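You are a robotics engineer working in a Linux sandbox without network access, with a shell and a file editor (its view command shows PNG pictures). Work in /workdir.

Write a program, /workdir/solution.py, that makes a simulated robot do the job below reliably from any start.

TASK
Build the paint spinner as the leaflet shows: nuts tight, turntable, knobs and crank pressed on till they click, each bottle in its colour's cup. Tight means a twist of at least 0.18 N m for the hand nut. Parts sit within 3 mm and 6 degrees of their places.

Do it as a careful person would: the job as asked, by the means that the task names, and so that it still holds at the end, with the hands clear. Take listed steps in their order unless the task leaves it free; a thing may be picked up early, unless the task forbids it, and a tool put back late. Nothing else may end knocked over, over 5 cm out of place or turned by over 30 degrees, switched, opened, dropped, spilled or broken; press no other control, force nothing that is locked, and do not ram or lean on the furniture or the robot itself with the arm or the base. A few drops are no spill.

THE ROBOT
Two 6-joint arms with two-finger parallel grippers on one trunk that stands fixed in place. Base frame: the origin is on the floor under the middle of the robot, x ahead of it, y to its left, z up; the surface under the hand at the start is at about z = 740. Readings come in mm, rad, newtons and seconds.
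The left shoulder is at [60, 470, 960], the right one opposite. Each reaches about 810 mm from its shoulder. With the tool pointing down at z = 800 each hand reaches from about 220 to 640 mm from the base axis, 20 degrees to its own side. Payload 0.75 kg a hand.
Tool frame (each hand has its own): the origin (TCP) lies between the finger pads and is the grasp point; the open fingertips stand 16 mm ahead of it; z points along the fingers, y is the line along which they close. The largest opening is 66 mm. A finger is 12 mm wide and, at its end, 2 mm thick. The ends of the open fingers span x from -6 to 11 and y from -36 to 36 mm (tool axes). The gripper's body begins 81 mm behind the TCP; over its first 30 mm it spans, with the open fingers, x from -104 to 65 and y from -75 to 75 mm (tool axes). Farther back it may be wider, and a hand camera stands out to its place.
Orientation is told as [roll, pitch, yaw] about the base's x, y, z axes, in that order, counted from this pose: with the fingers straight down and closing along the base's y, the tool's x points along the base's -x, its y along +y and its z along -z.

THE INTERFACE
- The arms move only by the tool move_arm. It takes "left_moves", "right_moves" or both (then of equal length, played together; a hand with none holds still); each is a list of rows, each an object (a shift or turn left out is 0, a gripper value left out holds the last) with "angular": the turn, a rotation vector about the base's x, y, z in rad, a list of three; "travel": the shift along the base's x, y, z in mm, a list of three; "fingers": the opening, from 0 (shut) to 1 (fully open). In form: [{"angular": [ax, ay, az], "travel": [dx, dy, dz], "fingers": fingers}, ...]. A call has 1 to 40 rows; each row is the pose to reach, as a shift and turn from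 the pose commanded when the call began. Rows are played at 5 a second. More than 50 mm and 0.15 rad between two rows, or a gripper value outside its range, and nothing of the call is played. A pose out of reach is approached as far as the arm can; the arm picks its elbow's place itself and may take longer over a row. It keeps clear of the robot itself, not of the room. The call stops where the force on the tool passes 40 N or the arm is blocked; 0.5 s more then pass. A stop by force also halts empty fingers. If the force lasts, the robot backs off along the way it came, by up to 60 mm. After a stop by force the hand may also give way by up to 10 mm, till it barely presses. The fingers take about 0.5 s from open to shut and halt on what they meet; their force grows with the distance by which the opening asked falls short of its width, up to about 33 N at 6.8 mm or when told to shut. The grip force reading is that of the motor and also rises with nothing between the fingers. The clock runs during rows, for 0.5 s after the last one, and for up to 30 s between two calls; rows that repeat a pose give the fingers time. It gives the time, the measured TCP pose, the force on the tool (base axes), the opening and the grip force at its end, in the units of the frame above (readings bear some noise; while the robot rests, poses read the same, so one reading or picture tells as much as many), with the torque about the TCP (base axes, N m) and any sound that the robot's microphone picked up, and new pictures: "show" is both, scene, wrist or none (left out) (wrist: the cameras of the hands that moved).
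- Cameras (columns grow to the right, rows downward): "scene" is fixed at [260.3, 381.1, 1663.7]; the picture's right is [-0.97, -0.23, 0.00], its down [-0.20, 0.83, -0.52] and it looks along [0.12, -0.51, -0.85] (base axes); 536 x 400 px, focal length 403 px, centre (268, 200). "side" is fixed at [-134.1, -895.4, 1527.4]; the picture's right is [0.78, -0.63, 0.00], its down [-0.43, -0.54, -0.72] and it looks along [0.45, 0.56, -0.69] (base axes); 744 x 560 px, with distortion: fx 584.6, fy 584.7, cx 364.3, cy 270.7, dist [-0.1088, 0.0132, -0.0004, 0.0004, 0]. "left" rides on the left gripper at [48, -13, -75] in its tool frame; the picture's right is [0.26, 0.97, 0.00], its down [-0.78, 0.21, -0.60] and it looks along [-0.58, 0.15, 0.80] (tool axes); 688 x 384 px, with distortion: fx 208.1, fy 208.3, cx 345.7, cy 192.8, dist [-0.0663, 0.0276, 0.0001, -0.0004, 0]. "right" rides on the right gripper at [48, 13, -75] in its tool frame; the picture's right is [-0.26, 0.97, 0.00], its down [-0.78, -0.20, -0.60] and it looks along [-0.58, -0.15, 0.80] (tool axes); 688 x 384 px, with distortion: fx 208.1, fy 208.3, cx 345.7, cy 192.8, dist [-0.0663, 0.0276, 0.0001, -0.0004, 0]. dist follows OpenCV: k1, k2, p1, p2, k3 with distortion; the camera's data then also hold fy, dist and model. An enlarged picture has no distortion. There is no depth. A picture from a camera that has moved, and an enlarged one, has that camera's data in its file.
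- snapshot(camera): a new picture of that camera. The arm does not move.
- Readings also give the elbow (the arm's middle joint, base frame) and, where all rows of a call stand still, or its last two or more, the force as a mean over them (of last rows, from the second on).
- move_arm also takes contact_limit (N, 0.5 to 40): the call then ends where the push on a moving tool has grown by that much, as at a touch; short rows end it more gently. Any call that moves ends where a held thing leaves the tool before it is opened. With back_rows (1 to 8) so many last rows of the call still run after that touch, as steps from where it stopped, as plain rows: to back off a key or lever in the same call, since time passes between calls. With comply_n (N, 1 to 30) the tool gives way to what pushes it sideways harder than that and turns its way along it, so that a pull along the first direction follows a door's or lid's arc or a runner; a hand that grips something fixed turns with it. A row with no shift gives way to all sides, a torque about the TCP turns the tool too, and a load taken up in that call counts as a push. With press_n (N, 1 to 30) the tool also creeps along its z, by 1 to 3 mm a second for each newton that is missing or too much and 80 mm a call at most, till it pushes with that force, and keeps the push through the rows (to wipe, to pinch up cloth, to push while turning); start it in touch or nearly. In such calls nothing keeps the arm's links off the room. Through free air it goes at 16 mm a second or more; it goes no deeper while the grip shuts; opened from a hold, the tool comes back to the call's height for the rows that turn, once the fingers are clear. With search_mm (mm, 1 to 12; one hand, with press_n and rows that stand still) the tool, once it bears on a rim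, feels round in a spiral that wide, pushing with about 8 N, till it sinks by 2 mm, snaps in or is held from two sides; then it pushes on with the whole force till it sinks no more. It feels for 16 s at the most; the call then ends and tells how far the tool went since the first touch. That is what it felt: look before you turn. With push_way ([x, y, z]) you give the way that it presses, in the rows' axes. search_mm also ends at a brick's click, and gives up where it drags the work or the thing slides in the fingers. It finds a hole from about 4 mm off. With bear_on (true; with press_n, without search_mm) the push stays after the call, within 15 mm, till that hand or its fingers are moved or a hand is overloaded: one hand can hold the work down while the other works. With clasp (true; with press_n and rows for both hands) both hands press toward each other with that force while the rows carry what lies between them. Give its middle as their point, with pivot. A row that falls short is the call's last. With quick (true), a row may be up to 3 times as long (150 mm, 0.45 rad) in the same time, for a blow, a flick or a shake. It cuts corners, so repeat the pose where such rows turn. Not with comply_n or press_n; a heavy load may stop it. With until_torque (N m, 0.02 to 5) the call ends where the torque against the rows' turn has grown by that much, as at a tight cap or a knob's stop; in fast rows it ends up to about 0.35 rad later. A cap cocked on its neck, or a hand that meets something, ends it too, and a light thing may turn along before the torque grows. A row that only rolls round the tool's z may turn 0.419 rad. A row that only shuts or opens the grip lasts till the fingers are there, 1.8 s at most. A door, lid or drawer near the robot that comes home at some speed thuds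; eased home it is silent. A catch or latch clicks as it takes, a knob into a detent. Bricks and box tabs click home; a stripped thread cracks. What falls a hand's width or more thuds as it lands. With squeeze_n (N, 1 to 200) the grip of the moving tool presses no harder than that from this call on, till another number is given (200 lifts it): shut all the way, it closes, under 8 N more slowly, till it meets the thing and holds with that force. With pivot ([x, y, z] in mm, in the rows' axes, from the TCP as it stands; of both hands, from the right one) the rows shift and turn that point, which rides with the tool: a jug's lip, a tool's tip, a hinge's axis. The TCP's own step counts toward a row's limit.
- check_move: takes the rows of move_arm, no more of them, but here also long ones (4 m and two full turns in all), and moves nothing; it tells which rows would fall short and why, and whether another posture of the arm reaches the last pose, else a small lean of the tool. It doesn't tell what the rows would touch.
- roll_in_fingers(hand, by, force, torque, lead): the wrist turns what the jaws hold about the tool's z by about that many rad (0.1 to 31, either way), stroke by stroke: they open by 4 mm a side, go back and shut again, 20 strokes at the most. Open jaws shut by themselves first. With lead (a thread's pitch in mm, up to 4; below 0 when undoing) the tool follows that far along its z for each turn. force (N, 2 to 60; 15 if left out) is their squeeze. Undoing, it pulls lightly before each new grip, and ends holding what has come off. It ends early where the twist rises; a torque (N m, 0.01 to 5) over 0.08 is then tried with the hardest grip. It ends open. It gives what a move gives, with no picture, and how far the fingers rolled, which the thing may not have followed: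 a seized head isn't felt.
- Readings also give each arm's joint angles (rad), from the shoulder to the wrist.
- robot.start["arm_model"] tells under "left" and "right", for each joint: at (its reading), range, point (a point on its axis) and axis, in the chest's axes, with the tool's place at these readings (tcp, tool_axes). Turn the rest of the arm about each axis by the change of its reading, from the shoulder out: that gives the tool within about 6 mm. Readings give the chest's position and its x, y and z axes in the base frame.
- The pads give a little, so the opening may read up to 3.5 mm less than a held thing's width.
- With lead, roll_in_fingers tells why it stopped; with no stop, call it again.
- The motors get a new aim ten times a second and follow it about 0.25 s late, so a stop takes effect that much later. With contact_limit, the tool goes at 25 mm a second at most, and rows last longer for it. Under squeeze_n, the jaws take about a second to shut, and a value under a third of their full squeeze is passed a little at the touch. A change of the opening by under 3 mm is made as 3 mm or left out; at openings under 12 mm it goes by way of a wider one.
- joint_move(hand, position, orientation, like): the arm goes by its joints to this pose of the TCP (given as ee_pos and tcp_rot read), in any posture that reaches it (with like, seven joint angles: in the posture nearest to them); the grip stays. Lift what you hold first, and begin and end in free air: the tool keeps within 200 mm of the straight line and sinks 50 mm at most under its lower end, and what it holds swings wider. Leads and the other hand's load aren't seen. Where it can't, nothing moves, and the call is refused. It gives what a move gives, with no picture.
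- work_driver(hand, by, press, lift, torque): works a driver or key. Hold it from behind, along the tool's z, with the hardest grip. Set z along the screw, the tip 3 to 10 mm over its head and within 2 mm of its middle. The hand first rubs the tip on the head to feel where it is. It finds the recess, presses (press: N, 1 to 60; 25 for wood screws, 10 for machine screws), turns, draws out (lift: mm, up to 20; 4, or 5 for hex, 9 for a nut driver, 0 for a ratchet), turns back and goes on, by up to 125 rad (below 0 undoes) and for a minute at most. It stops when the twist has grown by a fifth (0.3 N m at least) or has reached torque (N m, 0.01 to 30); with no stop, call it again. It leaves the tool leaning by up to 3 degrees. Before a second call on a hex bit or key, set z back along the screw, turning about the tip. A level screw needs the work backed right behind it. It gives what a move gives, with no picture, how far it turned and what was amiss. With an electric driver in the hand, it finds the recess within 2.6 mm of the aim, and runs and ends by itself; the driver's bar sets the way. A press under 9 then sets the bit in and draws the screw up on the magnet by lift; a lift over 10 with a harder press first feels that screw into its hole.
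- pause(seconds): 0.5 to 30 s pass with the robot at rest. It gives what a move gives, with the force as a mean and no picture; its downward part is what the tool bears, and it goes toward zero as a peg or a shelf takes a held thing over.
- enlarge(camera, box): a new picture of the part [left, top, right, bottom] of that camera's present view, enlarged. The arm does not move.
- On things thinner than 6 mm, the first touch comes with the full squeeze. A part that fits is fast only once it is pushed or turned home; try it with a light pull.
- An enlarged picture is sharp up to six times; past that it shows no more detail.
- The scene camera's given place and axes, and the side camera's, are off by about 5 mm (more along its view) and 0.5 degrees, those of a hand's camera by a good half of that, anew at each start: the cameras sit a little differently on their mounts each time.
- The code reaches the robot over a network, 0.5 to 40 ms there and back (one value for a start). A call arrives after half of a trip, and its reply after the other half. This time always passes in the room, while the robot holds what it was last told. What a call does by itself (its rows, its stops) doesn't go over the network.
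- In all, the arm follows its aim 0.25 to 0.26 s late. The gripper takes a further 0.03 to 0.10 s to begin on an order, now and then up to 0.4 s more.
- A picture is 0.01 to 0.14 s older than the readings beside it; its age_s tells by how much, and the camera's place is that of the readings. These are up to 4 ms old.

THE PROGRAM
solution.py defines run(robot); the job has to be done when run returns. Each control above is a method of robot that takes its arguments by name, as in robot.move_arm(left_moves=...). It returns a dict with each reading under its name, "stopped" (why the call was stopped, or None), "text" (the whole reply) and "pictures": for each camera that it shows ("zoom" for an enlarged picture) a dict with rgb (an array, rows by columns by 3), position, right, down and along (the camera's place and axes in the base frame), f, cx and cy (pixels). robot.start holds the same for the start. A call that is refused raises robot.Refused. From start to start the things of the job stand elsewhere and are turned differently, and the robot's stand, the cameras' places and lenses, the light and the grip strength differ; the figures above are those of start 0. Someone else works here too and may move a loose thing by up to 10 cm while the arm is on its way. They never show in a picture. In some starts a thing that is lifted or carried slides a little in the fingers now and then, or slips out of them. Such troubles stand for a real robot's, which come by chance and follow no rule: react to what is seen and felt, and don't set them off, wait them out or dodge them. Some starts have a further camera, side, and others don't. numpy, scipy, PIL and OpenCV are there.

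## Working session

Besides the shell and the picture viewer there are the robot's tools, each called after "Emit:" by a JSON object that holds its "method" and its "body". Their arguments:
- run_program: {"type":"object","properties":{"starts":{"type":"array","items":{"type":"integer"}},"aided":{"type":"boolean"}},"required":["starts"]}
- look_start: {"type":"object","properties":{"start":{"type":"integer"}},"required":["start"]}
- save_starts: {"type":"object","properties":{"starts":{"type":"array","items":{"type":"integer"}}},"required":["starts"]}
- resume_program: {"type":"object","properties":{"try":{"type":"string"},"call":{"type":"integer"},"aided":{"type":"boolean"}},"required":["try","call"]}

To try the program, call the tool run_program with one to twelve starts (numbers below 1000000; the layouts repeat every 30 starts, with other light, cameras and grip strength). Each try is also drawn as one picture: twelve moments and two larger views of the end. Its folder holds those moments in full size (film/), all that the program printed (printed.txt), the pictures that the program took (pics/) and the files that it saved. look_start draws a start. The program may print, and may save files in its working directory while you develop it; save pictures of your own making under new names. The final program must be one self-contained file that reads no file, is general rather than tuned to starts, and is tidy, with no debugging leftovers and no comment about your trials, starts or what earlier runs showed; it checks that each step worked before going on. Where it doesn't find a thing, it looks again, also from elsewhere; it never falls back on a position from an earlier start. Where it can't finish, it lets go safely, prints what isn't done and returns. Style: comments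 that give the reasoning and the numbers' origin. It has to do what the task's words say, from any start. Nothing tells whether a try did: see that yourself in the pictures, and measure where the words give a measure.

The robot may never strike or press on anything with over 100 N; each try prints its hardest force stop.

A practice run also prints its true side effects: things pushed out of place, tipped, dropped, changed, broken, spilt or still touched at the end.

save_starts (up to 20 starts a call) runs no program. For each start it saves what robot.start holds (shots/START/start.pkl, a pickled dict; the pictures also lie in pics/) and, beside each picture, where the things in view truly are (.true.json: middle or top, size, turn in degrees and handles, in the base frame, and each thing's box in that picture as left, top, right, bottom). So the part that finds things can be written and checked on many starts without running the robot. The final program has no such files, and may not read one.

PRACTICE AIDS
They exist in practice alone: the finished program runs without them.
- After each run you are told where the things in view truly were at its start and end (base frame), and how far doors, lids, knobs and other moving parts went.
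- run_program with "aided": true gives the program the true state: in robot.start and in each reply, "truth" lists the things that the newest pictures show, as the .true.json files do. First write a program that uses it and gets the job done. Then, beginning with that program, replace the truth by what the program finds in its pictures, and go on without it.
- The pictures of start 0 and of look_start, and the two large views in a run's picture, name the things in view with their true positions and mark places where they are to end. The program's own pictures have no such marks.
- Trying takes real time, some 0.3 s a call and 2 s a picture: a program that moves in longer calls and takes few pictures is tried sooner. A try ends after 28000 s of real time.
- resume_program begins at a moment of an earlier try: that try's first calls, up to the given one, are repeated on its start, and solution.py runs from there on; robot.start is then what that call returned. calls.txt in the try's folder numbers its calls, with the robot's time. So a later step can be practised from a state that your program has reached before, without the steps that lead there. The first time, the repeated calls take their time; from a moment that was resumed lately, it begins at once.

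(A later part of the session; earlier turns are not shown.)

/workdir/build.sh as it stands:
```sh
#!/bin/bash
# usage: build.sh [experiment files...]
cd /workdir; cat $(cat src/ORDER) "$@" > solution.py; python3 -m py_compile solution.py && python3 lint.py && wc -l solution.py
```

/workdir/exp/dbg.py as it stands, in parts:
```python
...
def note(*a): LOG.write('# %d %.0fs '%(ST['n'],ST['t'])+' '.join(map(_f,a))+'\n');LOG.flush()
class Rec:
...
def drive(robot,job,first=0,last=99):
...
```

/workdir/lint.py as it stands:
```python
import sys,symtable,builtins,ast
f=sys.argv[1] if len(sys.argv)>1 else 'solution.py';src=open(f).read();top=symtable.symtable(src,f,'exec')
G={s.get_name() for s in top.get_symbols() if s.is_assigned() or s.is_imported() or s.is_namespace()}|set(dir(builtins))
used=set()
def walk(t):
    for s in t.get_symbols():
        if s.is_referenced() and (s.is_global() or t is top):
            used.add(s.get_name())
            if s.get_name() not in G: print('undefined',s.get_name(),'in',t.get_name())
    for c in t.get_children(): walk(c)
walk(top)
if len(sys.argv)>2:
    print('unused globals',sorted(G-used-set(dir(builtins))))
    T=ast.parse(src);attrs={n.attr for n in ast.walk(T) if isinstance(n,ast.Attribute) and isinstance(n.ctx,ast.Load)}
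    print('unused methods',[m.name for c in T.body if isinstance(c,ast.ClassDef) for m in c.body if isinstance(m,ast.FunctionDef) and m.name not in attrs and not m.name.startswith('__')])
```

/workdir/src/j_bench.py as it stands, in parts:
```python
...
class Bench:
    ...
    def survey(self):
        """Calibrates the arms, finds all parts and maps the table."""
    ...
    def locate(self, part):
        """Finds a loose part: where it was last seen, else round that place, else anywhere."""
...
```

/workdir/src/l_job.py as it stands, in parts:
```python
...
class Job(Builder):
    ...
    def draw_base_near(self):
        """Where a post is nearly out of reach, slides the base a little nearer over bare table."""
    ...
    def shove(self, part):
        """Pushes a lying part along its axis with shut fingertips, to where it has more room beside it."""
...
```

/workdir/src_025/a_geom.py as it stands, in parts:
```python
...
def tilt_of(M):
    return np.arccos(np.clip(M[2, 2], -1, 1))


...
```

```bash
cd /workdir && cat exp/dbg.py exp/e7.py exp/vw.py exp/d22.py exp/ed.py
```

```text
import pickle,os,time,traceback
np.set_printoptions(precision=2,suppress=True,linewidth=2200)
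LOG=open('log.txt','w');ST={'n':0,'t':0,'k':0}
def _f(a): return '%.2f'%a if isinstance(a,(float,np.floating)) else str(a)
def note(*a): LOG.write('# %d %.0fs '%(ST['n'],ST['t'])+' '.join(map(_f,a))+'\n');LOG.flush()
class Rec:
    def __init__(s,r): s.r=r;s.start=r.start;s.Refused=r.Refused;s.log=[];s.job=None
    def __getattr__(s,n):
        def f(**k):
            ST['n']+=1
            o=getattr(s.r,n)(**k);ST['t']=o.get('t',ST['t'])
            if n!='enlarge':
                h=k.get('hand') or ('left' if 'left_moves' in k else 'right');a=[x for x in s.job.arms if x.side==h][0]
                R=Rotation.from_euler("xyz",o[h+"_tcp_rot"]).as_matrix()@DOWN;M=forward(h,inverse(h,pose(R,o[h+'_ee_pos']))+a.offset)
                rows=k.get(h+'_moves',[]);opt={x:y for x,y in k.items() if not x.endswith('_moves') and x!='push_way'}
                known=('stop','t:','left_','right_','chest','left joints','right joints')
                extra=' | '.join(l for l in o['text'].split('\n') if l.strip() and not l.startswith(known))
                fr=__import__('sys')._getframe(1);st=[]
                while fr and len(st)<6: st.append(fr.f_code.co_name);fr=fr.f_back
                st=[x for x in st if x not in('send','follow','move','run','carry_out','w')]
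                LOG.write('%d %.0fs %s %s r%d %s p%s F%s M%s w%.1f g%.0f %s %s %s\n'%(ST['n'],ST['t'],h[0],'<'.join(st[:2]),len(rows),rows and np.round(rows[-1]['travel'],1),np.round(M[:3,3],1),np.round(o.get(h+'_mean force',o[h+'_force'])),np.array(o[h+'_moment']),o[h+'_grip_width'],o[h+'_finger_force'],opt or '',(o['stopped'] or '')[:110],extra[:420]));LOG.flush()
            s.log.append((n,k,{a:b for a,b in o.items() if a not in('pictures','truth')}));return o
        return f
def overlay(v,items,name,others=()):
    im=(np.clip(v.rgb*v.arm.balance,0,1)**0.8*255).astype(np.uint8)
    for sh,M in items:
        E=Edges(v,sh,M,others,spacing=7)
        for u,o in zip(E.uv,E.outline): cv2.circle(im,tuple(np.round(u*16).astype(int)),14,(0,255,0) if o else (0,255,255),-1,cv2.LINE_AA,4)
    ST['k']+=1;cv2.imwrite('o%04d_%03d_%s.jpg'%(ST['n'],ST['k'],name.replace(' ','_')),im[:,:,::-1])
_see=Bench.see
def w(self,views,part,*a,**k):
    M0=part.M;m=_see(self,views,part,*a,**k);d=difference(part.M,M0)
    note('see',part.kind,__import__('sys')._getframe(1).f_code.co_name,m,'d',np.degrees(d[:3]),d[3:],'at',part.M[:3,3],'tilt',np.degrees(tilt_of(part.M)))
    overlay(views[0],[(part.shape,part.M)],part.kind,self.in_front(part));return m
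Bench.see=w
_sb=Builder.see_base
def w(self,view,*a):
    M0=self.base.M
    try: m=_sb(self,view,*a)
    finally: overlay(view,[(BASE,self.base.M)],'base',self.in_front(self.base))
    d=difference(self.base.M,M0);note('see base',__import__('sys')._getframe(1).f_code.co_name,m,'d',np.degrees(d[:3]),d[3:]);return m
Builder.see_base=w
_sh=Builder.see_host
def w(self,arm,host,X):
    views=_sh(self,arm,host,X)
    if host is self.base: overlay(views[1],[(FITTINGS,self.base.M)],'pin',self.in_front(self.base))
    return views
Builder.see_host=w
ARMK=('offset','squeeze','command','told_mount','mount','mount_doubt','balance','woods','lens','q','width')
def checkpoint(job,name):
    th=job.things();car=lambda p:None if p.carrier is None else p.carrier.side if isinstance(p.carrier,Arm) else th.index(p.carrier)
    rest={k:v for k,v in vars(job).items() if k not in('robot','arms','right','left','base','parts','fitted','missed','misfits')}
    d=dict(n=ST['n'],arms=[{k:getattr(a,k) for k in ARMK} for a in job.arms],parts=[(p.kind,p.local,car(p)) for p in th],fitted={k:th.index(p) for k,p in job.fitted.items()},rest=rest)
    import gzip;pickle.dump(d,gzip.open('ck_%s.pkl'%name,'wb',1));note('CHECKPOINT',name)
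def drive(robot,job,first=0,last=99):
    for k,step in list(enumerate(job.steps()))[first:last]:
        try: checkpoint(job,str(k))
        except Exception: note('CHECKPOINT',k)
        try: job.carry_out(step)
        except Exception as e:
            note(traceback.format_exc());print(step.kind,repr(e)[:150])
            if any(a.load for a in job.arms) or k<6: break
    try: job.withdraw()
    except Exception: note(traceback.format_exc())
    pickle.dump(robot.log,open('log.pkl','wb'))
def resume(robot,run,k,last=99):
    robot=Rec(robot);robot.job=job=Job.__new__(Job);restore(job,f'/workdir/runs/{run}/ck_{k}.pkl',robot);drive(robot,job,k,last)
def restore(job,fn,robot):
    import gzip;d=pickle.load(gzip.open(fn,'rb'));job.robot=robot;job.arms=[]
    for side,e in zip(('right','left'),d['arms']):
        a=Arm.__new__(Arm);vars(a).update(e);a.robot,a.side,a.load,a.reply,a.clicks=robot,side,None,{'text':''},0;job.arms.append(a)
    job.right,job.left=job.arms;th=[Part(k,M) for k,M,_ in d['parts']]
    for p,(_,_,c) in zip(th,d['parts']):
        if isinstance(c,str): p.carrier=getattr(job,c);p.carrier.load=p
        elif c is not None: p.carrier=th[c]
    job.base,job.parts=th[0],th[1:];job.fitted={k:th[i] for k,i in d['fitted'].items()};vars(job).update(d['rest']);ST['n']=d['n']
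def run(robot):
    robot=Rec(robot);robot.job=job=Job(robot)
    job.survey();job.fitted['base']=job.base
    for p in job.parts: note('found',p.kind,p.middle,np.degrees(tilt_of(p.M)))
    print('parts',len(job.parts),'t',ST['t'])
    try: job.draw_base_near()
    except Exception: note(traceback.format_exc());print('draw failed')
    drive(robot,job)
__name__='x';exec(open('/workdir/exp/pl.py').read())
import re,glob,json,gzip
def view_of(run,n,job,L):
    name,k,o=L[n-1];assert name=='enlarge',name
    f=sorted(glob.glob(f'/workdir/runs/{run}/pics/*zoom.json'),key=lambda f:int(f.split('/')[-1].split('_')[0]))[sum(x[0]=='enlarge' for x in L[:n])-1];pic=json.load(open(f));pic['rgb']=cv2.imread(f[:-5]+'.png')[:,:,::-1]
    arm=getattr(job,k['camera']);arm.width=[x for x in L[:n] if x[0]=='move_arm'][-1][2][arm.side+'_grip_width']
    arm.q=inverse(arm.side,camera_pose(pic)@inv(arm.told_mount));return View(pic,arm)
def seen(kind,where,runs):
    for run in runs:
        job=load(run,0);L=pickle.load(open(f'/workdir/runs/{run}/log.pkl','rb'))
        for l in open(f'/workdir/runs/{run}/log.txt'):
            m=re.match(r'# (\d+) \S+ see (.*%s) (%s) (\S+) .* at \[(.*)\] tilt (\S+)'%(kind,where),l)
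            if m and float(m[6])<4: yield run,int(m[1]),m[2],m[3],float(m[4]),view_of(run,int(m[1]),job,L),shift(*map(float,m[5].split()))
exec(open('/workdir/exp/vw.py').read())
def tview(run,n,arm,width):
    ns=[int(l.split()[0]) for l in open(f'/workdir/runs/{run}/calls.txt') if 'enlarge' in l]
    f=sorted(glob.glob(f'/workdir/runs/{run}/pics/*zoom.json'),key=lambda f:int(f.split('/')[-1].split('_')[0]))[ns.index(n)];pic=json.load(open(f));pic['rgb']=cv2.imread(f[:-5]+'.png')[:,:,::-1]
    arm.width=width;arm.q=inverse(arm.side,camera_pose(pic)@inv(arm.told_mount));return View(pic,arm)
if len(sys.argv)==1:
    job=load('026_start311',5);arm=job.right;p=[p for p in job.parts if p.kind=='bridge'][0];sh=p.shape
    v=tview('025_start311',375,arm,55);M=pose(rz(heading(p.M[:3,0])),(281,-726,756.5))
    for _ in range(2): M=sharpen([v],sh,fit([v],sh,M,belief(0.1,8))[0],belief(0.05,5))
    print('lying',M[:3,3],merit_of([v],sh,M,(),0.2),'tool',arm.tool[:3,3])
    G,_=holds('bridge');N=inv(M)@raised(arm.tool,-35);g=min(G,key=lambda g:gap(g,N)[0]+100*gap(g,N)[1]);print('hold',g[:3,3],'tip',apply(g,(0,0,16)));loc=inv(g)
    for n in (384,391,394,405,408,416,419):
        v=tview('025_start311',n,arm,45.1);M=arm.tool@loc
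        for _ in range(2): M=sharpen([v],sh,fit([v],sh,M,belief(0.1,5))[0],belief(0.05,4))
        loc=inv(arm.tool)@M;print(n,round(merit_of([v],sh,M,(),0.2),2),'tips',apply(inv(loc),[(0,-22.5,16),(0,22.5,16)]).ravel(),'bridge',M[:3,3],np.degrees(heading(M[:3,0])).round(2),np.degrees(M[2,:2]))
    print(job.base.M[:3,3],np.degrees(heading(job.base.M[:3,0])),apply(job.base.M,(0,PIN_Y,SPACER_TOP)))
def sub(fn, a, b):
    s=open('/workdir/src/'+fn).read(); assert s.count(a)==1,(fn,a,s.count(a)); open('/workdir/src/'+fn,'w').write(s.replace(a,b))
def between(fn, a, z, b):
    s=open('/workdir/src/'+fn).read(); i=s.index(a); j=s.index(z,i) if z else len(s); open('/workdir/src/'+fn,'w').write(s[:i]+b+s[j:])
```

```bash
cd /workdir && cat src/c_arm.py; sed -n 425,440p runs/025_start311/calls.txt | cut -c1-200
```

```text
# ---------------------------------------------------------------------------------------------
# The arms: geometry (from robot.start["arm_model"]) and motion against the joints' friction.
# ---------------------------------------------------------------------------------------------

SHOULDER = {"right": np.array([60.0, -470, 960]), "left": np.array([60.0, 470, 960])}
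UPPER_ARM, FOREARM, HAND = np.array([59.55, 0, 300.0]), 300.0, 199.7
DOWN = np.diag([-1.0, 1, -1])                                   # the tool's axes at roll = pitch = yaw = 0
WRIST_TO_TOOL = np.array([[0, 0, 1.0], [0, 1, 0], [-1, 0, 0]])
# The joint ranges, less a margin; the elbow and the wrist's pitch also stay off their straight
# positions, where small moves of the tool need large moves of the joints.
JOINT_LOW = np.array([-2.9, -1.7, 0.46, -2.6, 0.2, -2.88])
JOINT_HIGH = np.array([2.9, 1.215, 2.95, 2.6, 2.1, 2.88])
STRETCH = 601.6                         # from shoulder to wrist, with the elbow just past that margin
WIDE_OPEN = 66.0
TOUCH = 5.0                             # N: on the way down through free air the force reads under 4
STIFFNESS = np.array([43, 265, 227, 78, 37, 10.4])      # N m a rad; fits the force of a push on the table
LEAST_TURN = np.array([0.5, 1, 1, 2, 2, 2]) / 1000     # smaller turns are lost in the readings' noise


def links(side, q):
    """The elbow, the wrist and the tool's pose at these joint angles."""
    A = rz(q[0]) @ ry(q[1])
    B = A @ ry(q[2] - np.pi / 2)
    W = B @ rx(q[3]) @ ry(q[4]) @ rx(q[5])
    elbow = SHOULDER[side] + A @ UPPER_ARM
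    wrist = elbow + B[:, 0] * FOREARM
    return elbow, wrist, pose(W @ WRIST_TO_TOOL, wrist + W[:, 0] * HAND)


def forward(side, q):
    return links(side, q)[2]


def inverse(side, M, stretch=605.8):
    """Joint angles, elbow up, for one tool pose or a stack of them; pulled in if it is too far."""
    w = M[..., :3, 3] - M[..., :3, 2] * HAND - SHOULDER[side]
    upper, bend = np.linalg.norm(UPPER_ARM), np.arctan2(UPPER_ARM[0], UPPER_ARM[2])
    d = np.minimum(np.linalg.norm(w, axis=-1), stretch)
    q0 = np.arctan2(w[..., 1], w[..., 0])
    q1 = (np.arctan2(np.hypot(w[..., 0], w[..., 1]), w[..., 2]) - bend
          - np.arccos(np.clip((upper ** 2 + d ** 2 - FOREARM ** 2) / (2 * upper * d), -1, 1)))
    q2 = np.pi + bend - np.arccos(np.clip((upper ** 2 + FOREARM ** 2 - d ** 2) / (2 * upper * FOREARM), -1, 1))
    B = Rotation.from_euler("ZY", np.stack([q0, q1 + q2 - np.pi / 2], -1)).as_matrix()
    W = np.swapaxes(B, -1, -2) @ M[..., :3, :3] @ WRIST_TO_TOOL.T
    return np.stack([q0, q1, q2, np.arctan2(W[..., 1, 0], -W[..., 2, 0]), np.arccos(np.clip(W[..., 0, 0], -1, 1)),
                     np.arctan2(W[..., 0, 1], W[..., 0, 2])], -1)


def jacobian(side, q):
    """The tool's turn and shift (base axes) for each rad of each joint."""
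    elbow, wrist, M = links(side, q)
    A = rz(q[0])
    B = A @ ry(q[1] + q[2] - np.pi / 2)
    axes = np.array([UPWARD, A[:, 1], A[:, 1], B[:, 0], (B @ rx(q[3]))[:, 1], M[:3, 2]])
    points = np.array([SHOULDER[side], SHOULDER[side], elbow, wrist, wrist, wrist])
    return np.r_[axes.T, np.cross(axes, M[:3, 3] - points).T]


def hand_axes(yaw, lean=0.0):
    """Fingers down, closing level; a positive lean points them outward along the yaw."""
    return rz(yaw) @ ry(-lean) @ DOWN


def between(A, B, share):
    return pose(rot(rotvec(B[:3, :3] @ A[:3, :3].T) * share) @ A[:3, :3], A[:3, 3] + (B[:3, 3] - A[:3, 3]) * share)


def gap(A, B):
    return np.linalg.norm(A[:3, 3] - B[:3, 3]), np.linalg.norm(rotvec(A[:3, :3] @ B[:3, :3].T))


def aside(A, B):
    return np.linalg.norm((A - B)[:2, 3])


def lag(side, q):
    """How far each joint's command has to lead it in a slow move: a share for the arm's weight
    and one against the way it turns, for friction. Both were measured over the work space."""
    _, wrist, M = links(side, q)
    outward = rz(q[0])[:, 0]
    reach = (wrist + 100 * M[:3, 2] - SHOULDER[side]) @ outward
    weight = np.array([0, -0.0485 * reach, -6, 1, -1 - 5 * M[:3, 2] @ outward, 0])
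    friction = np.array([2, 9 + 0.0205 * reach, 7, 1.5, 3.5, 2])
    return weight / 1000, friction / 1000


class Mishap(Exception):
    """A move that went wrong, after which the step can be tried again."""


class BadHold(Mishap):
    """One that only a new hold can mend."""


class Arm:
    """Moves an arm by its joints, with their lag added to every command."""

    def __init__(self, robot, side):
        self.robot, self.side = robot, side
        self.offset = np.zeros(6)               # true joint angles less their readings
        self.squeeze = self.load = None
        self.clicks = 0                         # how many have been heard while this arm moved
        self.read(robot.start)
        self.command = self.q.copy()
        self.lens = robot.start["pictures"][side]
        self.told_mount = inv(self.tool) @ camera_pose(self.lens)
        self.mount, self.mount_doubt = self.told_mount.copy(), 5.0
        self.balance, self.woods = np.full(3, 1 / 255, np.float32), []

    def read(self, reply):
        self.reply = reply
        R = Rotation.from_euler("xyz", reply[self.side + "_tcp_rot"]).as_matrix() @ DOWN
        self.q = inverse(self.side, pose(R, reply[self.side + "_ee_pos"]))
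        self.width = reply[self.side + "_grip_width"]
        self.force = np.array(reply.get(self.side + "_mean force", reply[self.side + "_force"]))
        self.moment = np.array(reply[self.side + "_moment"])
        self.clicks += any(sound in reply.get("heard", "") for sound in ("snap", "click"))

    @property
    def tool(self):
        return forward(self.side, self.q + self.offset)

    M = tool                                    # as the carrier of a part

    def joints_for(self, M):
        return inverse(self.side, M, STRETCH) - self.offset

    def send(self, commands, opening=None, **options):
        """Plays joint commands as rows, split where a step is longer than a row may be. Returns
        False at a joint's end or at a stop that the options asked for; any other stop is a mishap."""
        steps, last = [], self.command
        for command in commands:
            far, turn = gap(forward(self.side, last), forward(self.side, command))
            count = int(max(far / 46, turn / 0.14)) + 1
            steps += [last + (command - last) * (k + 1) / count for k in range(count)]
            last = command
        for k in range(0, len(steps), 40):
            start, rows = forward(self.side, self.command), []
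            for command in steps[k:k + 40]:
                d = difference(forward(self.side, command), start)
                rows.append({"angular": d[:3].tolist(), "travel": d[3:].tolist()})
                if opening is not None:
                    rows[-1]["fingers"] = float(np.clip(opening / WIDE_OPEN, 0, 1))
            self.read(self.robot.move_arm(**{self.side + "_moves": rows}, **options))
            stop = self.reply["stopped"]
            if stop or "out of reach" in self.reply["text"]:
                self.command = self.q + 0.75 * lag(self.side, self.q)[0]    # the robot holds most of the arm's weight
                if stop and (not options or "left the tool" in stop):
                    raise Mishap(stop)
                return False
            self.command = command
        return True

    def follow(self, path, opening=None, learn=True, **options):
        """Plays joint angles, one set for each row. The robot doesn't report its command, so
        after a free move it is taken to lead each joint that has turned by just that joint's lag."""
        commands, last, lead, way = [], self.q, self.command - self.q, np.zeros(6)
        for q in path:
            moving = abs(q - last) > LEAST_TURN
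            way, last = np.where(moving, np.sign(q - last), way), np.where(moving, q, last)
            weight, friction = lag(self.side, last)
            lead = np.where(way != 0, weight + way * friction, lead)
            commands.append(last + lead)
        done = self.send(commands, opening, **options)
        if done and learn and self.force[2] < TOUCH:
            self.command = np.where(way != 0, self.q + lead, self.command)
        return done

    def line(self, goal, step):
        """Joint angles along a straight line to a tool pose, in rows of this many mm."""
        start = self.tool
        far, turn = gap(start, goal)
        count = int(max(far, turn * 300) / step) + 1
        return [self.joints_for(between(start, goal, (k + 1) / count)) for k in range(count)]

    def move(self, goal, step=8.0, opening=None, **options):
        """A straight move; after a slow one, two more rows let the joints come to rest."""
        path = self.line(goal, step)
        return self.follow(path + path[-1:] * (2 if step < 10 else 0), opening, **options)

    def approach(self, goal, back, within=0.8, tries=3):
        """Comes to a pose from the offset back, and does so again till it isn't beside it. The
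        joints stick, so small corrections fail, but the same approach twice ends alike."""
        for k in range(tries):
            if k or gap(self.tool, goal)[0] > np.linalg.norm(back) + 3:
                self.move(moved(goal, np.r_[0, 0, 0, back]), 12)
            self.move(goal, 4)
            miss = difference(self.tool, goal)
            if np.linalg.norm(np.cross(miss[3:], unit(back))) < within and np.linalg.norm(miss[:3]) < within / 80:
                break

    def swing_to(self, q, opening=None):
        """A fast move in free air, straight in the joints, with a soft start and end."""
        middle = forward(self.side, (self.q + q) / 2)
        far = gap(forward(self.side, self.q), middle)[0] + gap(middle, forward(self.side, q))[0]
        count = int(max(far / 40, abs(q - self.q).max() / 0.12)) + 1
        shares = np.r_[0.4, np.arange(1, count), count - 0.35, count - 0.1, count] / count
        return self.follow([self.q + (q - self.q) * s for s in np.sort(shares)], opening, learn=False)

    def ease(self):
        """Takes the lead against friction back: while the wrist turns, the other joints would creep up to it."""
        self.send([self.q + lag(self.side, self.q)[0]])

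    def fingers(self, opening, squeeze=None):
        options = {}
        if squeeze is not None and squeeze != self.squeeze:
            self.squeeze = options["squeeze_n"] = squeeze
        return self.send([self.command], opening, **options)

    def lost_load(self):
        return "left the tool" in self.reply["text"] or self.width < GRIPS[self.load.kind].width - 4

    def twist_about(self, X):
        """The torque on the tool about the upright line through X."""
        return (self.moment + np.cross(self.tool[:3, 3] - X, self.force) / 1000)[2]

    def lead_for(self, force=(0, 0, 0), twist=0.0):
        """How far the joints' commands have to lead for the tool to push and twist this hard."""
        return jacobian(self.side, self.q).T @ np.r_[0, 0, twist, np.divide(force, 1000)] / STIFFNESS

    def push(self, force):
        """A step toward pushing straight down with this force. A command that simply lay deeper
        would push half as hard outward too, so each joint is led by its own share of the load."""
        sideways = self.force[:2] * ramp(np.linalg.norm(self.force[:2]), 2, 6)
        self.send([self.command + self.lead_for(np.r_[0.6 * sideways, np.clip(self.force[2] - force, -8, 12)])] * 3)

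    def bear(self, force):
        """Pushes down with about this force on what the tool or its load stands on."""
        for _ in range(6):
            if abs(self.force[2] - force) > 1.5 + force / 10:
                self.push(force)

    def feel_round(self, width):
        """Has the robot search in a spiral for the hole under the load. A search that runs out of
        time leaves the command somewhere on that spiral; a stop at a touch brings it back to the tool."""
        before, down = self.q, -forward(self.side, self.q)[:3, :3] @ self.tool[2, :3]
        if self.send([self.command] * 3, press_n=8, search_mm=width, push_way=down.tolist()):
            self.command = self.command + self.q - before
            self.send([self.command + self.lead_for((0, 0, -7))] * 2, contact_limit=1)

    def look(self, X=None, size=None):
        """An enlarged picture that is size mm high at the place X; else the camera's whole view."""
        lens = self.lens
        whole = np.array(lens["rgb"].shape[1::-1], float)
        corner, span = np.zeros(2), whole
        if X is not None:
            x, y, z = apply(inv(self.tool @ self.mount), X)
            z = max(z, 20)
            span = whole * np.clip(size * lens["f"] / z / whole[1], 1 / 6, 1)
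            bend = 1 + lens["dist"][0] * min((x * x + y * y) / z ** 2, 1)
            middle = np.array([x, y]) / z * bend * lens["f"] + (lens["cx"], lens["cy"])
            corner = np.clip(middle - span / 2, 0, whole - span)
        picture = self.robot.enlarge(camera=self.side, box=np.r_[corner, corner + span].tolist())["pictures"]["zoom"]
        self.q = inverse(self.side, camera_pose(picture) @ inv(self.told_mount))
        return View(picture, self)

    def viewpoint(self, X, distance, R):
        """The tool pose with these axes from which the camera sees X clear of the fingers."""
        return pose(R, X - R @ (CLEAR_SIGHT * distance + self.mount[:3, 3]))


CLEAR_SIGHT = unit([-0.24, 0, 1])       # in the tool's axes: between the picture's top and the fingers
425 687.8 s move_arm
426 689.4 s move_arm
427 690.9 s move_arm
428 698.6 s move_arm
429 700.3 s move_arm
430 702.0 s move_arm
431 704.5 s move_arm
432 710.3 s move_arm
433 710.3 s enlarge
434 710.7 s enlarge
435 713.4 s move_arm
436 714.9 s move_arm
437 714.9 s enlarge
438 718.6 s move_arm
439 720.1 s move_arm
440 720.1 s enlarge
```

```bash
cd /workdir && cat > exp/t1.py <<'E'
def run(robot):
    robot=Rec(robot);robot.job=job=Job(robot)
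    job.survey()
    for p in job.parts: note('found',p.kind,p.middle,np.degrees(tilt_of(p.M)))
    print('parts',len(job.parts),'t',ST['t'])
    try:
        g=[p for p in job.parts if p.kind=='grip'][0]
        job.locate(g);a=g.middle
        if tilt_of(g.M)>1:
            job.shove(g);job.locate(g);note('SHOVED',g.middle-a,np.degrees(tilt_of(g.M)))
    except Exception as e: note('SHOVE FAILED',traceback.format_exc()[-200:])
    try: job.draw_base_near()
    except Exception: note(traceback.format_exc());print('draw failed')
    drive(robot,job)
E
./build.sh exp/dbg.py exp/t1.py; rm -rf src_029; cp -r src src_029; df -h /workdir | tail -1
```

```text
2678 solution.py
/dev/vda        252G   13G   69G  16% /
```

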